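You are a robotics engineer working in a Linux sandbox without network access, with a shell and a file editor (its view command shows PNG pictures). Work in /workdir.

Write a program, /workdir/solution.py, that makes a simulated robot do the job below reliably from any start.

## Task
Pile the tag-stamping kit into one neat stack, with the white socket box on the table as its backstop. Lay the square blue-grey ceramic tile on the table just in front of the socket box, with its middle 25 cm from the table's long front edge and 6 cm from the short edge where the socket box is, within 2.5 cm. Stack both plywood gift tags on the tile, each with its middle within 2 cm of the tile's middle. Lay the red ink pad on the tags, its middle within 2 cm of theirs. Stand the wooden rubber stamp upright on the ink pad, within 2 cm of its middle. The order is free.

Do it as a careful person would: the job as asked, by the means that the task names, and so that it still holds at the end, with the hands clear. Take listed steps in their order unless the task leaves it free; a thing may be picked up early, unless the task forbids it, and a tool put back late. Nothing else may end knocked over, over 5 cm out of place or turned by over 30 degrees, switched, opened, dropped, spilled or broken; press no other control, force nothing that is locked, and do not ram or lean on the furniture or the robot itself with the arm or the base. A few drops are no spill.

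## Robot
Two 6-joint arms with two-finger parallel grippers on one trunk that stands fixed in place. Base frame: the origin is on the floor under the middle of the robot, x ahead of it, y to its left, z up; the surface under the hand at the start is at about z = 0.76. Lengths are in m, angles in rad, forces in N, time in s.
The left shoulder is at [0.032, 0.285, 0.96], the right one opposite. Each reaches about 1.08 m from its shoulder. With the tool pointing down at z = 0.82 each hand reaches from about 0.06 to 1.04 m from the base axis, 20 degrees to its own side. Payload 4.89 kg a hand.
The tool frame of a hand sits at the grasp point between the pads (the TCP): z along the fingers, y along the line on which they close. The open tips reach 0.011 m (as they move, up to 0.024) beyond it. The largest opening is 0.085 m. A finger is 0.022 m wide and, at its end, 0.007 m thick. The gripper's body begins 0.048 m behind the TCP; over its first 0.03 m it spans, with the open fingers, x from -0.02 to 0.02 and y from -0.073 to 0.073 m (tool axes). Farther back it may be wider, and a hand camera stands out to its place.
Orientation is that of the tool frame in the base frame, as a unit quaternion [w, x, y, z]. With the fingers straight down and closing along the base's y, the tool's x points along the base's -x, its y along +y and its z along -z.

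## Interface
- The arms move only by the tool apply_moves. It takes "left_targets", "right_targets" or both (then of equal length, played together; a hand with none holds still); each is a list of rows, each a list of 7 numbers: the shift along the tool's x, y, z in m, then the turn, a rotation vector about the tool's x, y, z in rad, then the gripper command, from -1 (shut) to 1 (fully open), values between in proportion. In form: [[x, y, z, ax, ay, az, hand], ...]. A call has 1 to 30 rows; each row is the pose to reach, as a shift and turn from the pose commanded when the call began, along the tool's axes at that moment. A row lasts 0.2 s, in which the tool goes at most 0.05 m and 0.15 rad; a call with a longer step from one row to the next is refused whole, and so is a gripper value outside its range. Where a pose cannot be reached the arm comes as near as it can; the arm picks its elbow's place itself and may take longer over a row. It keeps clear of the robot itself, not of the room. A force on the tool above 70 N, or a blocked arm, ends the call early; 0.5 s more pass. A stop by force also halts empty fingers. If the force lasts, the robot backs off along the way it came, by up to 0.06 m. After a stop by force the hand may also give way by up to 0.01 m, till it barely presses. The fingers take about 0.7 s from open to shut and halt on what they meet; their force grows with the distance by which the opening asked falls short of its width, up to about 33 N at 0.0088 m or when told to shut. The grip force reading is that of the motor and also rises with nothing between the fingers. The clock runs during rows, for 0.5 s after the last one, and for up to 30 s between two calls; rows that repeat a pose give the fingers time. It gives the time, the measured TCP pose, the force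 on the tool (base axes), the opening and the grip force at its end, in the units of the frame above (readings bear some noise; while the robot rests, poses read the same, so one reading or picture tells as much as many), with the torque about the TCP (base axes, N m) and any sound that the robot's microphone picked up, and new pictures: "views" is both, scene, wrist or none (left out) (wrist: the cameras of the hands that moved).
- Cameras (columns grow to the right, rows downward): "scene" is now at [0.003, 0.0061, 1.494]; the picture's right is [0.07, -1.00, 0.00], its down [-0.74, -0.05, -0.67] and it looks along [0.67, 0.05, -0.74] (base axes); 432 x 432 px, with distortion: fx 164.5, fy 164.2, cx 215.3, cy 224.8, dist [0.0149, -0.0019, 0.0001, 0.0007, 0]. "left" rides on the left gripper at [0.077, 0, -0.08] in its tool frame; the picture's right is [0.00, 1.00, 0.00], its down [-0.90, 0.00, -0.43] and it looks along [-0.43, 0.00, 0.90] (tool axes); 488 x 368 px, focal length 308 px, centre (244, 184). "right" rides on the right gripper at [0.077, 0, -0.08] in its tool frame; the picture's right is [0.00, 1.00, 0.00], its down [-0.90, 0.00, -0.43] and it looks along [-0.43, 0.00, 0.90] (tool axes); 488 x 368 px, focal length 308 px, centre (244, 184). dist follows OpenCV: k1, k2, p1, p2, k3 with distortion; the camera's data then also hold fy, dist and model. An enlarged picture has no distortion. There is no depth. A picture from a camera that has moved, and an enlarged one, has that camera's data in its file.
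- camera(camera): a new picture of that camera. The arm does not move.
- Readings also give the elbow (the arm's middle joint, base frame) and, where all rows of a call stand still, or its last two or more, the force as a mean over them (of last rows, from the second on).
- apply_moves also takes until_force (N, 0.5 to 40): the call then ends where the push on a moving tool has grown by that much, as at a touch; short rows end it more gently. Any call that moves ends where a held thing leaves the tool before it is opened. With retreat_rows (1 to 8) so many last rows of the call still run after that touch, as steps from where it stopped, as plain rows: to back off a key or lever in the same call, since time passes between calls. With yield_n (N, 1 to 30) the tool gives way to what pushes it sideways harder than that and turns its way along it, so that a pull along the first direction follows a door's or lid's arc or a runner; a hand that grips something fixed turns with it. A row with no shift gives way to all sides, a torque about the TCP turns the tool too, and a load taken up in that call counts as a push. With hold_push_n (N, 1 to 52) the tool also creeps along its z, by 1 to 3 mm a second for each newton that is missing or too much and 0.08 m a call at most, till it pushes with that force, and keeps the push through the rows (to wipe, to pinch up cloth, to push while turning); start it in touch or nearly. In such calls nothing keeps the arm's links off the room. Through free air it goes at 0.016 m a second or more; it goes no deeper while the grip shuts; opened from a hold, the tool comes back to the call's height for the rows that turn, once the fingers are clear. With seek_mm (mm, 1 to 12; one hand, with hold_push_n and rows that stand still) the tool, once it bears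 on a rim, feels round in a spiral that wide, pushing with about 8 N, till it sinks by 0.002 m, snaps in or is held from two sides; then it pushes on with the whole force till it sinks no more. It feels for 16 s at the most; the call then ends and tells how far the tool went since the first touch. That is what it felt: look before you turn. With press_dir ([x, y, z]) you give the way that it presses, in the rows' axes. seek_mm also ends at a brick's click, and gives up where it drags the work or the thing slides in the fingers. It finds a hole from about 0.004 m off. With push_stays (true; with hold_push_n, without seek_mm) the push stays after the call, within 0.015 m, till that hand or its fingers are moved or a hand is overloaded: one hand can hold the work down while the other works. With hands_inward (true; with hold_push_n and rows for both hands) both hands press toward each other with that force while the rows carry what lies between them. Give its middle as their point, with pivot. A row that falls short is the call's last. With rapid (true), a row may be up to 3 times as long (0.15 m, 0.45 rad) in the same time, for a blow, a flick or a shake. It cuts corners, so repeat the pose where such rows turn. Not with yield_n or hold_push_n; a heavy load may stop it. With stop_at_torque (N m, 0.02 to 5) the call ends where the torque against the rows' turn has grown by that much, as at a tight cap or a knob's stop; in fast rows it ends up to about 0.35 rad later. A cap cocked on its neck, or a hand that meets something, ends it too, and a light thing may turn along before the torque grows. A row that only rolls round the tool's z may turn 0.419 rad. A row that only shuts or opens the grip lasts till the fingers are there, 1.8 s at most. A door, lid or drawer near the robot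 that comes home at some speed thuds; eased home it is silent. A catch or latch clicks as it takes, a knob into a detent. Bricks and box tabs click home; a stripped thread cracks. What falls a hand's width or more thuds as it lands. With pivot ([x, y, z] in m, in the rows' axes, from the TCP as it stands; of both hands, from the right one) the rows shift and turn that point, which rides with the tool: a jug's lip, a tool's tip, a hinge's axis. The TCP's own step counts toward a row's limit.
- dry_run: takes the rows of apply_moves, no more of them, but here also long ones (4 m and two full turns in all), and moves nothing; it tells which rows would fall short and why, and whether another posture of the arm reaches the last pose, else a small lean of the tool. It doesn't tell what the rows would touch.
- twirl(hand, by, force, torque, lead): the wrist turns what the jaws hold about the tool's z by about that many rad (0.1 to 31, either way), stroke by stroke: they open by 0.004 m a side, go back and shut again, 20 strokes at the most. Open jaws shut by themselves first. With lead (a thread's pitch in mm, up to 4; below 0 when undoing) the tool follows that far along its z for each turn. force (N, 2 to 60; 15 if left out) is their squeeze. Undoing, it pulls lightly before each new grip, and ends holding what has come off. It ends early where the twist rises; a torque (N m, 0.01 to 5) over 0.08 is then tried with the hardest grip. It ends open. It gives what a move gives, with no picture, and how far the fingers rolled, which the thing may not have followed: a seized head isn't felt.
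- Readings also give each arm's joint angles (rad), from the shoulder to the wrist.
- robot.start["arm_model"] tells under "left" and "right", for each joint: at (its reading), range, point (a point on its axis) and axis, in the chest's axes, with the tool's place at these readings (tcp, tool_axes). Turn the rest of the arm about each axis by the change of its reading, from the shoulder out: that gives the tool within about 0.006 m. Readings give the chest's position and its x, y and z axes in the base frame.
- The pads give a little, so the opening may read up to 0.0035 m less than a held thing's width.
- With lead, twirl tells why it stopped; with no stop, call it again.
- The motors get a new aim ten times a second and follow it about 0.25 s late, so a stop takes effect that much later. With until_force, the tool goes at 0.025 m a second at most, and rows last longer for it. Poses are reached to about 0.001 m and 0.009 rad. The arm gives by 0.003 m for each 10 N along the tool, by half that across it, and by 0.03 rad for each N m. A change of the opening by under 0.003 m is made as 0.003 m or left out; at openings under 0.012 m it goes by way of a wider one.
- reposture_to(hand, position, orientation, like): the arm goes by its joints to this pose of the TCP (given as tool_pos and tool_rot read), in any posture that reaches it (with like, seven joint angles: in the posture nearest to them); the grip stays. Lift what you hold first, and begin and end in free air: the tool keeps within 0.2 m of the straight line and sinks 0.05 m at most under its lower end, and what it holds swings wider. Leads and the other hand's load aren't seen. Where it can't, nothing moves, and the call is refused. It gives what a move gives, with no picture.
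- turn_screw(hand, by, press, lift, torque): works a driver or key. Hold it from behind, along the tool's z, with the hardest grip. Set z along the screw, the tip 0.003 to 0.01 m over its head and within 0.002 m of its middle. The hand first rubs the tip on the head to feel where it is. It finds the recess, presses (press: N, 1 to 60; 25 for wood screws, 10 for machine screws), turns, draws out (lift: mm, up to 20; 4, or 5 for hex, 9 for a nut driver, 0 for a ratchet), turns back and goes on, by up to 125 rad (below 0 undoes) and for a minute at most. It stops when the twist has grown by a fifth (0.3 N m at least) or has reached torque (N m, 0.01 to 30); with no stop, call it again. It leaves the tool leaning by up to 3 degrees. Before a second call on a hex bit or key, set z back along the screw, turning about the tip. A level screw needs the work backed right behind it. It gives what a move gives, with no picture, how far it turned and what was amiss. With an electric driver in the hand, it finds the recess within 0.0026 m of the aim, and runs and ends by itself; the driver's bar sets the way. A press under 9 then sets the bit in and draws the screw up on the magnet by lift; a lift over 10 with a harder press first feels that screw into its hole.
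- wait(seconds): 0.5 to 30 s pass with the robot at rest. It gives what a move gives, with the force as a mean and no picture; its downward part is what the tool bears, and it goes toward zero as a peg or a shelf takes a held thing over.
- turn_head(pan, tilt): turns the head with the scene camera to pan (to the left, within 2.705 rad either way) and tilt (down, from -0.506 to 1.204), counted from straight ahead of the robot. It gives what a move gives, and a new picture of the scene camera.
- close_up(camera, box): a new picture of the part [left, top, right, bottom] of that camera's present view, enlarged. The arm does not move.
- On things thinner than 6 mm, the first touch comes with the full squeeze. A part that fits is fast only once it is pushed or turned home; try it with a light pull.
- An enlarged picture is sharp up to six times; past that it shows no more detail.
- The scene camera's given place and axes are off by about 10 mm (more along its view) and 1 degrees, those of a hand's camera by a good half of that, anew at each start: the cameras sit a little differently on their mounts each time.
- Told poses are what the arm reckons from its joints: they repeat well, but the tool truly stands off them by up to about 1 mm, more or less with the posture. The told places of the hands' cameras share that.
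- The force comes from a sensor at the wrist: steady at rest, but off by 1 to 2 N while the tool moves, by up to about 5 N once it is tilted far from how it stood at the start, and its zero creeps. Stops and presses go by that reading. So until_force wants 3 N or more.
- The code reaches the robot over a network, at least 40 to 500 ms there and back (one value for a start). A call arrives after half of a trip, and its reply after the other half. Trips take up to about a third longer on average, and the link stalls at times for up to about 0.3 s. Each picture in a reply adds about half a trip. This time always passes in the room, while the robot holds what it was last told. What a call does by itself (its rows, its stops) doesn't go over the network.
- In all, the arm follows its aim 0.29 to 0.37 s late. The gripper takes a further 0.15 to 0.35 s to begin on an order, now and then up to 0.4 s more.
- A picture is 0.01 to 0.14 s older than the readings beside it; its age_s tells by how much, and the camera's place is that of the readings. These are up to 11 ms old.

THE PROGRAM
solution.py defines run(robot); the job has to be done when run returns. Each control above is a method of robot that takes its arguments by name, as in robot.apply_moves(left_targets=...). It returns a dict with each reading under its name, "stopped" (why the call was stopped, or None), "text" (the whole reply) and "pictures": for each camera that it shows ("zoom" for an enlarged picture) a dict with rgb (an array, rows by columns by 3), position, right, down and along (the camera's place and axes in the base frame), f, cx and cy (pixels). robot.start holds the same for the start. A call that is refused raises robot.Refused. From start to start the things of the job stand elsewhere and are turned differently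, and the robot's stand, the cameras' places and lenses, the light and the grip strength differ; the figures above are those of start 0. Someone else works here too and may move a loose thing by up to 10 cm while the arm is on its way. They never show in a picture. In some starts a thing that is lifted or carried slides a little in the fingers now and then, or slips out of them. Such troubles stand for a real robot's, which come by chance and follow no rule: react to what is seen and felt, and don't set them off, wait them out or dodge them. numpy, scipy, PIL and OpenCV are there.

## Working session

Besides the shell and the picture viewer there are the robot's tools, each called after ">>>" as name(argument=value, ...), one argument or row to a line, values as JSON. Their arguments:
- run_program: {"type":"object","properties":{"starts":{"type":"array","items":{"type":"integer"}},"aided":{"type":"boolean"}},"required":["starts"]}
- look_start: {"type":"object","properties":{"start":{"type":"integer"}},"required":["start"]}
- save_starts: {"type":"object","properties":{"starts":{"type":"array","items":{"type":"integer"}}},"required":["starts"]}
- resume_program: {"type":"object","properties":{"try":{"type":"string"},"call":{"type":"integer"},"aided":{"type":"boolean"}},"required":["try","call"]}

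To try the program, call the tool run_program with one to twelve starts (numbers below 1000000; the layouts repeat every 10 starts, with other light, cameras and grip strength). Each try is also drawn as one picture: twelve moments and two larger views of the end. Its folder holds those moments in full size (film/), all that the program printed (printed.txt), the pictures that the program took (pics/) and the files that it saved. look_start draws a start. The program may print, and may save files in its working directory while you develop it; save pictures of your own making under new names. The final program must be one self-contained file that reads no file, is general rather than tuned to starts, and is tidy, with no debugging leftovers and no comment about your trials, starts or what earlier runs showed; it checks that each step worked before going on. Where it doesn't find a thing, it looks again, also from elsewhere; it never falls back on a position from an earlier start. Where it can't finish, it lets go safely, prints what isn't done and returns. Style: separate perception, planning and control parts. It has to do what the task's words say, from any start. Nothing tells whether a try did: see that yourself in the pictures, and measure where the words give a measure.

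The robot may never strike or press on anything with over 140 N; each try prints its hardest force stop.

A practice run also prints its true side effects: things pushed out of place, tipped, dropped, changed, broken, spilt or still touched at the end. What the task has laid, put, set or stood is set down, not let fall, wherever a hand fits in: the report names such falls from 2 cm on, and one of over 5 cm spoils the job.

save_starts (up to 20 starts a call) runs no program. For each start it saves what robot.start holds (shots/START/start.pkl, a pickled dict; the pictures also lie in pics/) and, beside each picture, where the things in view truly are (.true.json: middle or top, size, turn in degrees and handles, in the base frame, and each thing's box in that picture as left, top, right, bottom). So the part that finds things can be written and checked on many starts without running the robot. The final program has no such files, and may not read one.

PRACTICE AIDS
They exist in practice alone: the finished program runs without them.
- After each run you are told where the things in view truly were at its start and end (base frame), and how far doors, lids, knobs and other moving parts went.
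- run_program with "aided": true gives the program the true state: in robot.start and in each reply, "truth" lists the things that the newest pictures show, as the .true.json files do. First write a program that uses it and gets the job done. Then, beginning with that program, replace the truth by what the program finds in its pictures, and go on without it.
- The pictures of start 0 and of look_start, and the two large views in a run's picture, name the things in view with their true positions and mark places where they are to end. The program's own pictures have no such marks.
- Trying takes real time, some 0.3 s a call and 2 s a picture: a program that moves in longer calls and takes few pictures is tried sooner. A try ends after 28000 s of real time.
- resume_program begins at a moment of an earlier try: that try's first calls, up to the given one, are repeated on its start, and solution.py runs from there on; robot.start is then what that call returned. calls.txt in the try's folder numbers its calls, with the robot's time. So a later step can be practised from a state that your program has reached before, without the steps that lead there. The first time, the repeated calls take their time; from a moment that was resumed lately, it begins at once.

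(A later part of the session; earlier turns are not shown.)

```bash
cd /workdir && cat src/a_common.py src/b_vision.py
```

```text
"""Pile the tag-stamping kit into one stack in front of the socket box.

Perception keeps a model of the table, the kit and the clutter.  Planning
picks the next move from that model.  Control carries moves out by touch.
The job looks, plans and acts in turn until the model shows the whole stack.

A thing's pose is a 4 x 4 matrix with its origin in the middle of its foot.
A tool pose is [x, y, z, heading, lean]: the fingers close across the
heading, and a positive lean tips them forward along it.
"""
import itertools
from dataclasses import dataclass, replace
from functools import lru_cache

import cv2
import numpy as np
from scipy import ndimage
from scipy.optimize import least_squares
from scipy.spatial.transform import Rotation

# ======================================================================
# Shared geometry: the task, the kit and the robot
# ======================================================================

GOAL = np.array([0.06, 0.25])  # from the short edge and from the front edge
WORK_AREA = np.array([0.80, 0.50])  # the part of the table that is mapped
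NOMINAL_TABLE_HEIGHT = 0.76
UP = np.array([0.0, 0.0, 1.0])


def wrap(angle, period=2 * np.pi):
    return (angle + period / 2) % period - period / 2


def direction(angle):
    return np.array([np.cos(angle), np.sin(angle), 0.0])


def bearing(vector):
    return float(np.arctan2(vector[1], vector[0]))


def rigid(position=(0, 0, 0), turn=(0, 0, 0)):
    """The transform with this shift and rotation vector."""
    pose = np.eye(4)
    pose[:3, :3] = cv2.Rodrigues(np.array(turn, float))[0]
    pose[:3, 3] = position
    return pose


def transform(pose, points):
    return points @ pose[:3, :3].T + pose[:3, 3]


def moved(pose, shift=(0, 0, 0), yaw=0.0):
    """The pose shifted, and turned about the vertical through its origin."""
    result = rigid(turn=yaw * UP) @ pose
    result[:3, 3] = pose[:3, 3] + shift
    return result


def prism(polygon, bottom, top):
    return np.array([(x, y, z) for z in (bottom, top) for x, y in polygon])


def slab(length, width, bottom, top):
    signs = np.array([(1, 1), (1, -1), (-1, -1), (-1, 1)])
    return prism(signs * (length / 2, width / 2), bottom, top)


def lathed(*rings):
    """The vertices of a round body with these (radius, height) rings."""
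    angles = np.linspace(0, 2 * np.pi, 16, endpoint=False)
    return np.array([radius * direction(angle) + height * UP
                     for radius, height in rings for angle in angles])


@dataclass(frozen=True, eq=False)
class Kind:
    name: str
    size: tuple  # length, width, height
    colour: str  # the colour map in which it shows
    shown: tuple  # the convex parts that have this colour
    solid: tuple  # the convex parts that take up room
    period: float  # the turn after which it can be gripped the same way
    tip_rise: float  # how far above its foot the fingertips hold it
    max_lean: float
    max_offset: float  # of the grip from its middle
    max_skew: float = 0.0  # of the grip from square


TILE_BODY = slab(0.075, 0.075, 0, 0.006)
TAG_BODY = prism([(0.045, 0.025), (0.045, -0.025), (-0.033, -0.025),
                  (-0.045, -0.013), (-0.045, 0.013), (-0.033, 0.025)], 0, 0.003)
PAD_FELT = slab(0.077, 0.046, 0.012, 0.014)
STAMP_HANDLE = (lathed((0.0065, 0.017), (0.006, 0.041)),
                lathed((0.006, 0.040), (0.0125, 0.053), (0.0105, 0.064)))

TILE = Kind("tile", (0.075, 0.075, 0.006), "blue", (TILE_BODY,), (TILE_BODY,),
            np.pi / 2, 0.0005, np.radians(30), 0.02)
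TAG = Kind("gift tag", (0.09, 0.05, 0.003), "wood", (TAG_BODY,), (TAG_BODY,),
           np.pi, 0.0, np.radians(20), 0.02)
PAD = Kind("ink pad", (0.09, 0.06, 0.015), "red", (PAD_FELT,),
           (slab(0.09, 0.06, 0, 0.015),), np.pi, 0.0015, np.radians(50), 0.03, np.radians(20))
STAMP = Kind("stamp", (0.05, 0.026, 0.065), "wood",
             (slab(0.05, 0.026, 0.005, 0.0175),) + STAMP_HANDLE,
             (slab(0.05, 0.026, 0, 0.0175),) + STAMP_HANDLE,
             np.pi, 0.002, np.radians(50), 0.01)
LAYERS = (TILE, TAG, TAG, PAD, STAMP)


@dataclass(eq=False)
class Thing:
    kind: Kind
    pose: np.ndarray
    lost: bool = False  # its pose is only where it was last known to be

    @property
    def vertices(self):
        return transform(self.pose, np.vstack(self.kind.solid))

    @property
    def middle(self):
        return transform(self.pose, self.kind.size[2] / 2 * UP)

    @property
    def yaw(self):
        return bearing(self.pose[:, 0])

    @property
    def upright(self):
        return self.pose[2, 2] > 0.7

    @property
    def bottom(self):
        return self.vertices[:, 2].min()

    @property
    def top(self):
        return self.vertices[:, 2].max()

    @property
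    def footprint(self):
        return cv2.convexHull(self.vertices[:, :2].astype(np.float32))

    def distance(self, other):
        return float(np.linalg.norm((self.middle - other.middle)[:2]))

    def overlap(self, other):
        """The share of its footprint that it has in common with another."""
        area, _ = cv2.intersectConvexConvex(self.footprint * 1000, other.footprint * 1000)
        return area / cv2.contourArea(self.footprint * 1000)

    def lies_on(self, other):
        return self.bottom > other.bottom + 0.001 and self.overlap(other) > 0.02


@dataclass
class Table:
    """The table top, from the corner of the front edge and the short edge."""
    corner: np.ndarray
    along: np.ndarray
    inward: np.ndarray

    @property
    def height(self):
        return self.corner[2]

    @property
    def axes(self):
        return np.array([self.along, self.inward, UP])

    def point(self, along, inward, height=0.0):
        return self.corner + np.array([along, inward, height]) @ self.axes

    def coordinates(self, points):
        return (points - self.corner) @ self.axes.T

    def holds(self, points, border=0.0):
        flat = self.coordinates(points)[..., :2]
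        return np.all((flat > border) & (flat < WORK_AREA - border), axis=-1)


MAX_OPENING = 0.085
FINGER_WIDTH = 0.022
CAMERA_IN_TOOL = np.array([0.077, 0.0, -0.08])


def tip_reach(opening):
    """How far the fingertips stand beyond the TCP at this opening."""
    return float(np.interp(opening, [0.025, 0.035, 0.05, 0.06, 0.075, 0.085],
                           [0.024, 0.023, 0.0209, 0.0189, 0.0145, 0.011]))


def hand_boxes(opening):
    """The hand as (low corner, high corner) boxes in the tool frame."""
    half, tip = opening / 2, tip_reach(opening)
    finger = [((-0.011, half, tip - 0.038), (0.011, half + 0.007, tip)),
              ((-0.011, half, tip - 0.045), (0.011, half + 0.014, tip - 0.004)),
              ((-0.02, half, -0.06), (0.02, half + 0.032, tip - 0.04))]
    mirrored = [((x0, -y1, z0), (x1, -y0, z1)) for (x0, y0, z0), (x1, y1, z1) in finger]
    body = [((-0.02, -0.073, -0.1), (0.02, 0.073, -0.048)),
            ((-0.04, -0.04, -0.2), (0.04, 0.04, -0.07)),
            ((-0.058, -0.02, -0.125), (-0.03, 0.02, -0.068)),
            ((0.052, -0.024, -0.128), (0.113, 0.024, -0.066))]
    return finger + mirrored + body


def tool_axes(poses):
    """The rotation matrix of one tool pose, or of each of several."""
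    heading, lean = poses[..., 3], poses[..., 4]
    ch, sh, cl, sl = np.cos(heading), np.sin(heading), np.cos(lean), np.sin(lean)
    rows = [[-ch * cl, -sh, ch * sl], [-sh * cl, ch, sh * sl], [-sl, 0 * sl, -cl]]
    return np.moveaxis(np.array(rows), (0, 1), (-2, -1))


def tool_matrix(pose):
    matrix = rigid(pose[:3])
    matrix[:3, :3] = tool_axes(pose)
    return matrix


def shifted(pose, shift):
    return pose + np.r_[shift, 0, 0]


# ======================================================================
# Perception: what one picture shows
# ======================================================================

GOOD_LIKENESS = 0.5


def ramp(values, low, high):
    return np.clip((values - low) / (high - low), 0, 1).astype(np.float32)


def sample(image, pixels, outside=0.0):
    """Image values at an N x M array of pixel positions."""
    return cv2.remap(image.astype(np.float32, copy=False), pixels.astype(np.float32), None,
                     cv2.INTER_LINEAR, borderValue=outside)


def widen(mask, pixels):
    disc = cv2.getStructuringElement(cv2.MORPH_ELLIPSE, (2 * pixels + 1,) * 2)
    return cv2.dilate(mask.astype(np.uint8), disc) > 0


@dataclass(eq=False)
class Camera:
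    mount: np.ndarray  # the true camera frame in the told one
    cast: np.ndarray = None  # the table's colour ratios in this camera


class View:
    """A picture with its geometry, and its colours relative to the table's.

    The colours are log(red / green), log(blue / green) and log(green).
    """

    def __init__(self, picture, camera, table=None, hand=None):
        self.camera = camera
        self.told = rigid(picture["position"])
        self.told[:3, :3] = np.array([picture[axis] for axis in ("right", "down", "along")]).T
        self.focal = picture["f"]
        self.centre = np.array([picture["cx"], picture["cy"]]) - 0.5
        rgb = cv2.GaussianBlur(picture["rgb"].astype(np.float32), (0, 0), 0.7)
        self.shape = rgb.shape[:2]
        self.fingers = self._hand_mask(*hand) if hand else np.zeros(self.shape, bool)
        self.on_table = np.ones(self.shape, bool)
        if table:
            pixels = np.dstack(np.meshgrid(*map(np.arange, self.shape[::-1])))
            self.on_table = table.holds(self.onto_plane(pixels, table.height))
        red, green, blue = cv2.split(np.log(rgb + 4))
        colours = np.dstack([red - green, blue - green, green])
        colours -= self._table_colour(colours, remember=table is not None)
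        self._make_maps(*cv2.split(colours), saturated=rgb.max(axis=2) > 245)

    def _hand_mask(self, tool, opening):
        mask = np.zeros(self.shape, np.uint8)
        for low, high in hand_boxes(opening)[:6]:
            corners = transform(tool, np.array(list(itertools.product(*zip(low, high)))))
            cv2.fillConvexPoly(mask, cv2.convexHull(self.project(corners).astype(np.int32)), 1)
        return widen(mask, 3)

    def _table_colour(self, colours, remember):
        chosen = colours[self.on_table & ~self.fingers]
        if len(chosen) < 2000:
            chosen = colours[~self.fingers]
        if self.camera.cast is None:
            colour = np.median(chosen, axis=0)
            self.camera.cast = colour[:2] if remember else None
            return colour
        alike = np.abs(chosen[:, :2] - self.camera.cast).max(axis=1) < 0.06
        if alike.sum() < 2000:
            return np.r_[self.camera.cast, np.percentile(chosen[:, 2], 75)].astype(np.float32)
        return np.median(chosen[alike], axis=0)

    def _make_maps(self, red, blue, light, saturated):
        wood = ramp(-blue, 0.03, 0.19) * ramp(blue, -0.75, -0.6) * ramp(red, -0.12, -0.06)
        orange = ramp(red - 0.1 * light, 0.11, 0.16)
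        self.maps = {
            "blue": ramp(-red, 0.0, 0.11) * ramp(red, -0.3, -0.22)
            * ramp(-np.abs(blue - 0.01), -0.14, -0.08) * ramp(light, -0.9, -0.6),
            "wood": wood * ramp(light, -1.9, -1.5),
            "red": ramp(red, 0.08, 0.45) * ramp(blue, -0.22, -0.12),
            "rim": ramp(-blue, 0.0, 0.35),
            "off table": ramp(-blue, 0.0, 0.12),
        }
        self.cues = {TILE: self.maps["blue"], TAG: self.maps["wood"] * (1 - orange),
                     PAD: self.maps["red"], STAMP: self.maps["wood"] * orange}
        dark = light < -0.9
        covered = dark | (self.maps["wood"] > 0.7) | (self.maps["red"] > 0.5)
        self.blind = {TILE: self.fingers | covered | saturated | (light > 0.3),
                      TAG: self.fingers | dark, PAD: self.fingers, STAMP: self.fingers}
        self.foreign = (light < -0.55) | (np.hypot(red, blue) > 0.22)

    @property
    def pose(self):
        return self.told @ self.camera.mount

    def project(self, points):
        pose = self.pose
        local = (points - pose[:3, 3]) @ pose[:3, :3]
        return self.focal * local[..., :2] / np.maximum(local[..., 2:], 0.01) + self.centre

    def onto_plane(self, pixels, height):
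        pose = self.pose
        rays = (pixels - self.centre) / self.focal @ pose[:3, :2].T + pose[:3, 2]
        return pose[:3, 3] + rays * (height - pose[2, 3]) / np.minimum(rays[..., 2:], -0.01)

    def scale(self, point):
        """Pixels per metre at this point."""
        pose = self.pose
        return self.focal / max((point - pose[:3, 3]) @ pose[:3, 2], 0.05)

    def hulls(self, pose, parts):
        return [cv2.convexHull(self.project(transform(pose, part)).astype(np.float32))
                for part in parts]

    def silhouette(self, things, solid=True):
        mask = np.zeros(self.shape, np.uint8)
        for thing in things:
            for hull in self.hulls(thing.pose, thing.kind.solid if solid else thing.kind.shown):
                cv2.fillConvexPoly(mask, np.round(hull).astype(np.int32), 1)
        return mask > 0


@dataclass
class Edges:
    """Points of a model's outline, and the pixels at which they show."""
    view: View
    points: np.ndarray
    normals: np.ndarray
    pixels: np.ndarray
    visible: float  # the share of the outline that nothing hides
    found: float  # the share of that at which an edge shows

    def errors(self, pose):
        shown = self.view.project(transform(pose, self.points))
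        return np.sum((shown - self.pixels) * self.normals, axis=1)


def outline(view, thing):
    """Points on a thing's outline (in its own frame) and their outward normals."""
    hulls = view.hulls(thing.pose, thing.kind.shown)
    points, normals = [], []
    for index, part in enumerate(thing.kind.shown):
        shown = view.project(transform(thing.pose, part))
        ring = cv2.convexHull(shown.astype(np.float32), returnPoints=False).ravel()
        others = hulls[:index] + hulls[index + 1:]
        for first, second in zip(ring, np.roll(ring, -1)):
            run = shown[second] - shown[first]
            count = max(1, round(np.linalg.norm(part[second] - part[first]) / 0.004))
            for share in (np.arange(count) + 0.5) / count:
                pixel = tuple(shown[first] + share * run)
                if all(cv2.pointPolygonTest(hull, pixel, False) < 0 for hull in others):
                    points.append(part[first] + share * (part[second] - part[first]))
                    normals.append((run[1], -run[0]))
    normals = np.array(normals)
    return np.array(points), normals / (np.linalg.norm(normals, axis=1, keepdims=True) + 1e-9)


def find_edges(view, pose, points, normals, colour, blind, reach):
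    """Search along each normal, within reach pixels, for where a colour ends."""
    expected = view.project(transform(pose, points))
    steps = np.arange(-np.ceil(reach) - 2, np.ceil(reach) + 2.1, 0.5)
    probes = expected[:, None] + steps[:, None] * normals[:, None]
    profile, hidden = sample(colour, probes), sample(blind, probes, 1.0) > 0.2
    hidden = ndimage.maximum_filter1d(hidden, 9, axis=1)[:, 4:-4]
    drop = np.where(hidden, 0, profile[:, :-8] - profile[:, 8:])
    steps = steps[4:-4]
    best = np.argmax(drop * (1 - 0.4 * np.abs(steps) / steps[-1]), axis=1)
    peak = drop[np.arange(len(best)), best]
    near = np.abs(steps - steps[best, None]) <= 2.5
    weights = np.maximum(drop - 0.6 * peak[:, None], 0) * near + 1e-9
    offsets = weights @ steps / weights.sum(axis=1)
    good, clear = peak > 0.35, ~hidden[:, len(steps) // 2]
    pixels = expected + offsets[:, None] * normals
    return Edges(view, points[good], normals[good], pixels[good],
                 clear.mean(), (good & clear).sum() / max(clear.sum(), 1))


def thing_edges(view, thing, blind, reach):
    return find_edges(view, thing.pose, *outline(view, thing),
                      view.maps[thing.kind.colour], blind, reach)


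def align(view, thing, blind, vary, spread):
    """The thing with its outline fitted to the picture.

    vary(pose, change) applies the free parameters; spread is how far each
    may be expected to be off.
    """
    scale, start = view.scale(thing.middle), thing.pose
    change = np.zeros(len(spread))
    for reach in (0.007, 0.004, 0.002, 0.0015):
        edges = thing_edges(view, thing, blind, max(reach * scale, 2))
        if len(edges.points) < 8:
            break
        change = least_squares(
            lambda x: np.r_[edges.errors(vary(start, x)), x / spread], change,
            x_scale=spread, loss="cauchy", f_scale=max(0.3 * reach * scale, 0.7), max_nfev=15).x
        thing = replace(thing, pose=vary(start, change))
    return thing


def align_resting(view, thing, blind):
    return align(view, thing, blind, lambda pose, x: moved(pose, (x[0], x[1], 0), x[2]),
                 np.array([0.01, 0.01, 0.2]))


def likeness(view, thing, blind):
    """How well the picture bears a thing out: 0 to 1, or None if it is hidden."""
    scale = view.scale(thing.middle)
    edges = thing_edges(view, thing, blind, max(0.0012 * scale, 1))
    inside = view.silhouette([thing], solid=False) & ~blind
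    if edges.visible < 0.3 or inside.sum() < 30:
        return None
    return edges.found * float(np.mean(view.maps[thing.kind.colour][inside] > 0.4))


def resting_poses(kind, height):
    """The ways in which a thing of this kind may rest on a level surface."""
    turn = 2 * np.pi if kind is TAG else kind.period
    poses = [rigid(height * UP, yaw * UP) for yaw in np.arange(0, turn - 0.01, np.pi / 18)]
    if kind is STAMP:
        fallen = rigid((0, kind.size[2] / 2, height + kind.size[1] / 2), (np.pi / 2, 0, 0))
        poses += [rigid(turn=yaw * UP) @ fallen for yaw in np.arange(0, 6.28, np.pi / 12)]
    return poses


def match_blob(view, kind, blob, blind, height):
    """The resting pose whose silhouette best covers a blob of the kind's colour."""
    rows, columns = np.nonzero(blob)
    level = height + kind.size[2] / 2
    anchor = view.onto_plane(np.array([columns.mean(), rows.mean()]), level)
    zoom = min(1.0, 600 / view.scale(anchor))
    pad = int(0.075 * view.scale(anchor) * zoom) + 4
    corner = np.array([columns.min(), rows.min()]) * zoom - pad - 3
    size = (np.array([np.ptp(columns), np.ptp(rows)]) * zoom).astype(int) + 2 * pad + 7
    evidence = np.where(blind, 0, 2 * view.cues[kind] - 1).astype(np.float32)
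    evidence = cv2.warpAffine(evidence, np.c_[np.eye(2) * zoom, -corner], tuple(map(int, size)))
    best = (0.0, None)
    for pose in resting_poses(kind, height):
        pose = moved(pose, (anchor[0], anchor[1], 0))
        stencil = np.zeros((2 * pad + 1, 2 * pad + 1), np.uint8)
        for hull in view.hulls(pose, kind.shown):
            hull = (hull - view.project(anchor)) * zoom + pad
            cv2.fillConvexPoly(stencil, np.round(hull * 8).astype(np.int32), 1, shift=3)
        stencil = (stencil - 1.5 * (widen(stencil, 2) > stencil)).astype(np.float32)
        _, score, _, place = cv2.minMaxLoc(cv2.matchTemplate(evidence, stencil, cv2.TM_CCORR))
        score /= np.abs(stencil).sum() + 1
        if score > best[0]:
            shift = view.onto_plane((corner + place + pad) / zoom, level) - anchor
            best = (score, Thing(kind, moved(pose, shift)))
    return best[1] if best[0] > 0.15 else None


def detect(view, kind, table, blind):
    """The things of one kind in a picture, as (likeness, thing), best first."""
    found = []
    for _ in range(LAYERS.count(kind)):
        cue = ((view.cues[kind] > 0.5) & ~blind).astype(np.uint8)
        cue = cv2.morphologyEx(cue, cv2.MORPH_OPEN, np.ones((3, 3), np.uint8))
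        count, labels, stats, centres = cv2.connectedComponentsWithStats(cue)
        options = []
        for label in 1 + np.argsort(-stats[1:count, cv2.CC_STAT_AREA]):
            place = view.onto_plane(centres[label], table.height + kind.size[2] / 2)
            area = stats[label, cv2.CC_STAT_AREA] / view.scale(place) ** 2
            share = area / (kind.size[0] * kind.size[1])
            if not (0.08 < share < 5 and table.holds(place)) or len(options) > 3:
                continue
            thing = match_blob(view, kind, labels == label, blind, table.height)
            if thing is None or not table.holds(thing.middle):
                continue
            variants = [replace(thing, pose=moved(thing.pose, yaw=turn))
                        for turn in ((0, np.pi) if kind is TAG else (0,))]
            fits = [align_resting(view, align_resting(view, v, blind), blind) for v in variants]
            options.append(max(((likeness(view, fit, blind) or 0, fit) for fit in fits),
                               key=lambda option: option[0]))
        best = max(options, key=lambda option: option[0], default=(0, None))
        if best[0] < GOOD_LIKENESS:
            break
        found.append(best)
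        blind = blind | widen(view.silhouette([best[1]]), 1)
    return found


def find_table(view, height):
    """The table corner within reach, from the two edges that meet there."""
    cell, count, side = 0.006, 400, 100
    grid = (np.dstack(np.meshgrid(np.arange(count), np.arange(count))) - count / 2) * cell
    best = (0.0, None)
    for yaw in np.radians(np.arange(0, 360, 1.5)):
        first, second = direction(yaw), direction(yaw + np.pi / 2)
        points = (0.8, 0, height) + grid @ np.array([first, second])
        off = sample(view.maps["off table"], view.project(points), np.nan)
        steps = [np.nan_to_num(np.roll(off, 2, axis) - np.roll(off, -1, axis)) for axis in (0, 1)]
        runs = [cv2.blur(steps[0], (side, 1), anchor=(0, 0)),
                cv2.blur(steps[1], (1, side), anchor=(0, 0))]
        inside = cv2.blur(np.nan_to_num(off), (side, side), anchor=(0, 0))
        score = np.sqrt(np.maximum(runs[0], 0) * np.maximum(runs[1], 0)) - inside
        score[np.linalg.norm(points[..., :2], axis=2) > 1.1] = 0
        row, column = np.unravel_index(np.argmax(score), score.shape)
        if score[row, column] > best[0]:
            far = int(0.85 / cell)
            first_is_long = (steps[0][row - 1:row + 3, column + far:].max(axis=0).sum()
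                             > steps[1][row + far:, column - 1:column + 3].max(axis=1).sum())
            axes = (first, second) if first_is_long else (second, first)
            best = (score[row, column], Table(points[row, column], *axes))
    return best[1] if best[0] > 0.25 else None


def table_edges(view, table, reach):
    """Where the table's wooden rim meets its top, relative to the corner."""
    points, normals = [], []
    for run, inward, length in ((table.along, table.inward, 0.8), (table.inward, table.along, 0.3)):
        if (view.pose[:3, 3] - table.corner) @ inward < -0.05:
            line = np.arange(0.01, length, 0.01)[:, None] * run
            ends = view.project(table.corner + line[[0, len(line) // 3]])
            normal = (ends[1] - ends[0])[::-1] * (1, -1)
            normal *= np.sign(normal @ (ends[0] - view.project(table.corner + 0.02 * inward)))
            points += list(line)
            normals += [normal / np.linalg.norm(normal)] * len(line)
    if not points:
        return None
    return find_edges(view, rigid(table.corner), np.array(points), np.array(normals),
                      1 - view.maps["rim"], view.fingers, reach * view.scale(table.corner))


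def find_in_hand(view, thing, tool):
    """Where a held thing now is, after any slide or turn in the fingers."""
    blind = view.blind[thing.kind] if thing.kind is not TILE else view.fingers
    pivot = tool @ rigid((0, 0, 0.015))
    back = np.linalg.inv(pivot)

    def vary(pose, x):
        return pivot @ rigid(x[:3], x[3:]) @ back @ pose

    def contrast(change):
        guess = replace(thing, pose=vary(thing.pose, change))
        points, normals = outline(view, guess)
        probes = view.project(transform(guess.pose, points))[:, None] + normals[:, None] * [[-7], [7]]
        inner, outer = sample(view.maps[thing.kind.colour], probes).T
        seen = sample(blind, probes, 1.0).max(axis=1) < 0.5
        return np.sum((inner - outer)[seen]) / (seen.sum() + 10) - np.abs(change) @ [2, 2, 4, 0, 0.1, 0.1]

    change = np.zeros(6)
    choices = {0: np.arange(-0.03, 0.031, 0.003), 2: np.arange(0, 0.016, 0.003),
               4: np.arange(-0.5, 0.51, 0.1), 5: np.arange(-0.35, 0.36, 0.07)}
    for axis, values in list(choices.items()) * 2:
        change = max((np.where(np.arange(6) == axis, value, change) for value in values), key=contrast)
    guess = replace(thing, pose=vary(thing.pose, change))
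    fit = align(view, guess, blind, vary, np.array([0.01, 0.002, 0.002, 0.01, 0.05, 0.05]))
    return fit if (likeness(view, fit, blind) or 0) > 0.35 else None
```

```bash
cd /workdir && cat src/c_scene.py src/d_room.py
```

```text
# ======================================================================
# Perception: the model of the scene
# ======================================================================

VOXEL = 0.004
VOXEL_LEVELS = 18
CLOSE_VIEW = 1000  # pixels per metre from which one view measures better than the survey
MAX_DISPLACEMENT = 0.16  # by which a thing may have been moved between two looks


def adjust(table, sightings, rims, height_known=False):
    """Fit camera mounts, things and table to the edges seen in all views.

    Cameras and things are changed in place; the new table is returned.
    """
    cameras = list({id(e.view.camera): e.view.camera for e in rims + [e for _, e in sightings]}.values())
    things = list({id(thing): thing for thing, _ in sightings}.values())
    poses = [thing.pose for thing in things]
    mounts = [np.r_[c.mount[:3, 3], cv2.Rodrigues(c.mount[:3, :3])[0].ravel()] for c in cameras]
    spread = np.r_[np.tile([0.007] * 3 + [0.014] * 3, len(cameras)),
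                   np.tile([0.05, 0.05, 0.5], len(things) + 1), 0.003]
    split = 6 * len(cameras)

    def apply(x):
        for camera, mount in zip(cameras, x[:split].reshape(-1, 6)):
            camera.mount = rigid(mount[:3], mount[3:])
        *changes, top = x[split:-1].reshape(-1, 3)
        rise = 0.0 if height_known else x[-1]
        for thing, pose, change in zip(things, poses, changes):
            thing.pose = moved(pose, (change[0], change[1], rise), change[2])
        return rigid(table.corner + (top[0], top[1], rise), top[2] * UP)

    def errors(x):
        top = apply(x)
        return np.concatenate([edges.errors(thing.pose) for thing, edges in sightings]
                              + [edges.errors(top) for edges in rims] + [x / spread])

    start = np.r_[np.concatenate(mounts), np.zeros(len(spread) - split)]
    top = apply(least_squares(errors, start, x_scale=spread, loss="soft_l1", f_scale=0.6,
                              max_nfev=25).x)
    return Table(top[:3, 3], top[:3, :3] @ table.along, top[:3, :3] @ table.inward)


class Scene:
    """What is known of the table, the kit and everything else on the table."""

    def __init__(self, table):
        self.table = table
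        self.things = []
        self.clutter = None  # voxels over the work area, by along, inward and height

    # ---- the first survey

    def survey(self, views, overview):
        """Find the kit in several views, and learn how the cameras really sit."""
        singles = self._group(views, (TILE, PAD, STAMP), 0.06)
        if singles:
            self.table = adjust(self.table, singles, [])
        self.table = find_table(overview, self.table.height) or self.table
        sightings = self._group(views, (TILE, TAG, PAD, STAMP), 0.025)
        self.table = adjust(self.table, sightings, self._rims(views, 0.015))
        self.things = list({id(thing): thing for thing, _ in sightings}.values())
        self._carve(views)

    def refine(self, views, height):
        """Fit everything anew to the survey's views, given the table's height."""
        rise = (height - self.table.height) * UP
        self.table = replace(self.table, corner=self.table.corner + rise)
        for thing in self.things:
            thing.pose = moved(thing.pose, rise)
        for reach in (0.006, 0.003):
            sightings = []
            for view, thing in itertools.product(views, self.things):
                blind = self._blind(view, thing)
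                fit = align_resting(view, thing, blind)
                if (likeness(view, fit, blind) or 0) > GOOD_LIKENESS and fit.distance(thing) < 0.01:
                    sightings.append((thing, thing_edges(view, fit, blind, 2)))
            self.table = adjust(self.table, sightings, self._rims(views, reach), height_known=True)
        self._carve(views)

    def _group(self, views, kinds, radius):
        """Detect things in each view; keep those that the views agree on most."""
        sightings = []
        for kind in kinds:
            groups = []
            for view in views:
                for score, thing in detect(view, kind, self.table, view.blind[kind]):
                    group = min(groups, key=lambda g: g[0][1].distance(thing), default=None)
                    if group is None or group[0][1].distance(thing) > radius:
                        group = []
                        groups.append(group)
                    group.append((score, thing, view))
            groups.sort(key=lambda g: -sum(score for score, _, _ in g))
            for group in groups[:LAYERS.count(kind)]:
                first = max(group, key=lambda entry: entry[0] * entry[2].scale(entry[1].middle))[1]
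                for _, thing, view in group:
                    turns = round(wrap(first.yaw - thing.yaw) / kind.period)
                    if thing.upright == first.upright and (thing.upright or turns == 0):
                        thing = replace(thing, pose=moved(thing.pose, yaw=turns * kind.period))
                        sightings.append((first, thing_edges(view, thing, view.blind[kind], 2)))
        return sightings

    def _rims(self, views, reach):
        return [e for e in (table_edges(view, self.table, reach) for view in views) if e]

    def _carve(self, views):
        """Mark the room in which some view shows clutter and none shows the table."""
        shape = (*np.round(WORK_AREA / VOXEL).astype(int), VOXEL_LEVELS)
        cells = (np.moveaxis(np.indices(shape), 0, -1) + 0.5) * VOXEL
        points = (self.table.corner + cells @ self.table.axes).reshape(shape[0], -1, 3)
        free, taken = np.zeros(points.shape[:2], bool), np.zeros(points.shape[:2], int)
        for view in views:
            margin = max(1, round(0.003 * view.scale(self.table.point(*GOAL))))
            kit = widen(view.silhouette(self.things), margin)
            foreign = view.foreign & ~kit & ~view.fingers
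            bare = ~widen(view.foreign | view.fingers, margin) & ~view.silhouette(
                [thing for thing in self.things if thing.kind is STAMP])
            pixels = view.project(points)
            free |= sample(bare, pixels) > 0.5
            taken += sample(widen(foreign, margin) & view.on_table, pixels) > 0.5
        self.clutter = ((taken >= 2) & ~free).reshape(shape)

    # ---- keeping track

    def missing(self):
        """The kinds of the kit's things whose place is not known."""
        wanted = list(LAYERS)
        for thing in self.things:
            if not thing.lost:
                wanted.remove(thing.kind)
        return wanted

    def put(self, thing, pose):
        """Note that a thing was let go at this pose, above all that is there."""
        axis = pose[:3, np.argmax(np.abs(pose[2, :3]))]
        axis = axis * np.sign(axis[2])
        turn = np.cross(axis, UP) / np.sinc(np.arccos(min(axis[2], 1)) / np.pi)
        level = rigid(turn=turn) @ pose
        level[:3, 3] = pose[:3, 3]
        thing.pose = self._rested(replace(thing, pose=level), self._others(thing)).pose

    def update(self, view):
        """Bring the kit's poses up to date; return the things that the view shows."""
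        seen, gone = [], []
        for thing in sorted(self.things, key=lambda t: -t.top):
            if any(other.lies_on(thing) and thing.overlap(other) > 0.8 for other in seen):
                continue
            blind = self._blind(view, thing, ignoring=gone)
            fit = align_resting(view, thing, blind)
            score = likeness(view, fit, blind)
            if score is not None and score >= GOOD_LIKENESS:
                seen.append(thing)
                if view.scale(fit.middle) > CLOSE_VIEW or fit.distance(thing) > 0.006:
                    thing.pose = fit.pose
                thing.lost = False
            elif score is not None:
                gone.append(thing)
        for kind in (STAMP, PAD, TAG, TILE):
            self._relocate(view, kind, seen, gone)
        for thing in sorted(self.things, key=lambda t: t.bottom):
            lower = [other for other in self.things if other.bottom < thing.bottom - 0.001]
            thing.pose = self._rested(thing, lower).pose
        return seen

    def _relocate(self, view, kind, seen, gone):
        """Give any thing that shows in a new place to one that has left its own."""
        mine = [t for t in self.things if t.kind is kind]
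        candidates = [t for t in mine if t not in seen or any(t.lies_on(twin) for twin in mine)]
        unknown = LAYERS.count(kind) - len(mine)
        if not candidates and not unknown:
            return
        hiding = [t for t in seen
                  if t.kind.colour == kind.colour or LAYERS.index(t.kind) > LAYERS.index(kind)]
        blind = view.blind[kind] | widen(view.silhouette(hiding), 2)
        for _, found in detect(view, kind, self.table, blind):
            options = [t for t in candidates if t.lost or t.distance(found) < MAX_DISPLACEMENT]
            thing = min(options, default=None, key=lambda t: (
                not (t.lost or t in gone), -round(t.top, 3), t.distance(found)))
            if unknown and not (thing and thing.distance(found) < 0.02):
                thing, unknown = found, unknown - 1
                self.things.append(thing)
            elif thing is None:
                continue
            else:
                candidates.remove(thing)
            lower = [t for t in self._others(thing)
                     if thing.lost or LAYERS.index(t.kind) <= LAYERS.index(kind)]
            rested = self._rested(found, lower)
            shift = view.onto_plane(view.project(found.middle), rested.middle[2]) - rested.middle
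            thing.pose = align_resting(view, replace(rested, pose=moved(rested.pose, shift)), blind).pose
            thing.lost = False
            seen.append(thing)

    def _others(self, thing):
        return [other for other in self.things if other is not thing and not other.lost]

    def _rested(self, thing, lower):
        """The thing at rest on the highest of the lower things under its middle."""
        spot = tuple(thing.middle[:2])
        floor = max((other.top for other in lower if other.kind is not STAMP
                     and cv2.pointPolygonTest(other.footprint, spot, False) > 0),
                    default=self.table.height)
        return replace(thing, pose=moved(thing.pose, (floor - thing.bottom) * UP))

    def _blind(self, view, thing, ignoring=()):
        """The pixels that tell nothing of a thing, since something hides it there."""
        higher = [other for other in self._others(thing)
                  if other not in ignoring and other.top > thing.top + 0.001]
        return view.blind[thing.kind] | widen(view.silhouette(higher), 2)


# ======================================================================
# Planning: reach and room
# ======================================================================

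MAX_STRETCH = 0.809  # from the shoulder to the forearm's end
MAX_ROLL = 2.95
TRAVEL_HEIGHT = 0.15  # of an empty hand's TCP above the table
CELL = 0.001
MAP_BORDER = 0.1


def densify(waypoints, step=0.008, turn=0.08):
    """Tool poses in small steps through the waypoints, without the first."""
    legs = []
    for start, end in zip(waypoints, waypoints[1:]):
        change = end - start
        count = max(np.linalg.norm(change[:3]) / step, np.linalg.norm(change[3:]) / turn, 1)
        legs.append(np.linspace(start, end, int(np.ceil(count)) + 1)[1:])
    return np.vstack(legs)


def box_points(low, high, spacing):
    """Points all over the faces of a box."""
    lines = [np.linspace(a, b, int(np.ceil((b - a) / spacing)) + 1) for a, b in zip(low, high)]
    points = np.stack(np.meshgrid(*lines), axis=-1).reshape(-1, 3)
    return points[np.any((points == low) | (points == high), axis=1)]


@lru_cache(maxsize=None)
def hand_points(opening):
    return np.vstack([box_points(low, high, 0.006 if high[2] > 0 else 0.014)
                      for low, high in hand_boxes(opening)])


@lru_cache(maxsize=None)
def body_points(kind):
    foot = kind.solid[0]
    return np.vstack([box_points(foot.min(axis=0), foot.max(axis=0), 0.008), *kind.solid[1:]])


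def sweep(poses, points):
    """Where points of the tool frame are at each of several tool poses."""
    return poses[:, None, :3] + points @ tool_axes(poses).transpose(0, 2, 1)


WRIST_SHELL = lathed(*[(0.06 * np.sin(a), -0.06 * np.cos(a)) for a in (0.2, 0.6, 1.0, 1.5)])


@dataclass(frozen=True)
class Arm:
    """The reach of one arm. Its methods take one tool pose or an array of them."""
    side: str
    outward: int  # the sign of y on its side

    @property
    def shoulder(self):
        return np.array([0.06, 0.42 * self.outward, 0.96])

    @property
    def parking(self):
        return np.array([0.45, 0.5 * self.outward, 1.1, 0.0, 0.0])

    def posture(self, poses):
        """The wrist's joints from hand to forearm, the arm's azimuth and the hand's roll."""
        x, y, z = np.moveaxis(tool_axes(poses), -1, 0)
        outer = poses[..., :3] - 0.242 * z
        ahead, left, _ = np.moveaxis(outer - self.shoulder, -1, 0)
        azimuth = np.arctan2(left, ahead) + self.outward * np.arcsin(
            0.134 / np.maximum(np.hypot(ahead, left), 0.14))
        normal = np.stack([-np.sin(azimuth), np.cos(azimuth), 0 * azimuth], axis=-1)
        link = np.cross(z, normal)
        link /= np.linalg.norm(link, axis=-1, keepdims=True)
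        middle = outer - 0.1 * link
        joints = np.stack([outer, middle, middle + 0.134 * self.outward * normal], axis=-2)
        return joints, azimuth, np.arctan2(np.sum(link * y, axis=-1), -np.sum(link * x, axis=-1))

    def overreach(self, poses):
        joints, _, _ = self.posture(poses)
        return np.linalg.norm(joints[..., 2, :] - self.shoulder, axis=-1) - MAX_STRETCH

    def reaches(self, poses):
        """Whether it reaches each pose, and can also lift a little from there."""
        stretch = np.maximum(self.overreach(poses), self.overreach(shifted(poses, 0.015 * UP)))
        return (stretch <= 0) & (np.abs(self.posture(poses)[2]) < MAX_ROLL)

    def unwound(self, poses):
        """The poses with their headings in the turn that the wrist can make."""
        _, azimuth, roll = self.posture(poses)
        poses = poses.copy()
        poses[..., 3] = azimuth - roll + wrap(poses[..., 3] - azimuth + roll)
        return poses

    def drawn_in(self, poses):
        """The poses drawn toward the shoulder as far as the reach asks."""
        poses = poses.copy()
        for _ in range(3):
            ray = poses[..., :2] - self.shoulder[:2]
            excess = np.maximum(self.overreach(poses), 0)[..., None]
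            poses[..., :2] -= 1.1 * excess * ray / np.linalg.norm(ray, axis=-1, keepdims=True)
        return poses

    def viewpoint(self, aim, heading, lean, distance):
        """The tool pose from which its camera sees a point above the fingers."""
        pose = np.array([0, 0, 0, heading, lean])
        pose[:3] = aim - tool_axes(pose) @ (CAMERA_IN_TOOL + distance * np.array([-0.35, 0, 0.94]))
        return self.drawn_in(self.unwound(pose))


ARMS = (Arm("right", -1), Arm("left", 1))


def map_cells(coordinates):
    last = np.round((WORK_AREA + 2 * MAP_BORDER) / CELL) - 1
    return np.clip((coordinates[..., :2] + MAP_BORDER) / CELL, 0, last).astype(np.int32)


def map_region(low, high):
    return tuple(slice(*ends) for ends in zip(map_cells(np.array(low)), map_cells(np.array(high))))


def clutter_heights(voxels):
    """A height map of the clutter, of the socket box and of the room beside the table.

    The white box does not stand out from the table; the task tells its place.
    """
    tops = (voxels * np.arange(1, VOXEL_LEVELS + 1)).max(axis=2) * VOXEL
    heights = np.kron(tops, np.ones((round(VOXEL / CELL),) * 2))
    heights = np.pad(heights, round(MAP_BORDER / CELL)).astype(np.float32)
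    box = map_region((0, GOAL[1] + 0.045), (GOAL[0] + 0.04, np.inf))
    heights[box] = np.maximum(heights[box], 0.04)
    heights[map_region((-MAP_BORDER, -MAP_BORDER), (-0.08, np.inf))] = 0.08
    return heights


class Room:
    """A height map of what stands in the way."""

    def __init__(self, table, things, clutter):
        self.table = table
        heights = np.zeros_like(clutter)
        parts = [(table.coordinates(transform(thing.pose, part)), thing.kind is STAMP)
                 for thing in things for part in thing.kind.solid]
        for corners, topples in sorted(parts, key=lambda part: part[0][:, 2].max()):
            hull = cv2.convexHull(np.ascontiguousarray(map_cells(corners)[:, ::-1]))
            top = corners[:, 2].max() + 0.004 * topples
            cv2.fillConvexPoly(heights, hull, top)
            if topples:
                cv2.polylines(heights, [hull], True, top, thickness=round(0.008 / CELL))
        self._maps = {0: np.maximum(heights, clutter)}

    def under(self, points, margin=0.0):
        """The height above the table of what stands within margin of each point."""
        cells = round(margin / CELL)
        if cells not in self._maps:
            self._maps[cells] = cv2.dilate(self._maps[0], np.ones((2 * cells + 1,) * 2, np.uint8))
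        along, inward = np.moveaxis(map_cells(self.table.coordinates(points)), -1, 0)
        return self._maps[cells][along, inward]

    def clears(self, points, margin, gap=-0.0005):
        """Whether the points are above the table, and by gap above all else."""
        heights = self.under(points, margin)
        floor = self.table.height + np.where(heights > 0, heights + gap, -0.001)
        return points[..., 2] >= floor

    def admits(self, arm, poses, points, margin, gap=-0.0005):
        """Whether the arm can take these points of its tool frame through the poses."""
        joints, _, roll = arm.posture(poses)
        forearm = [joints[:, 2:] + share * (arm.shoulder - joints[:, 2:]) for share in (0.1, 0.2)]
        shells = np.concatenate([joints, *forearm], axis=1)[:, :, None] + WRIST_SHELL
        return bool(np.all(np.abs(roll) < MAX_ROLL + 0.05)
                    and self.clears(sweep(poses, points), margin, gap).all()
                    and self.clears(shells, 0.008).all())
```

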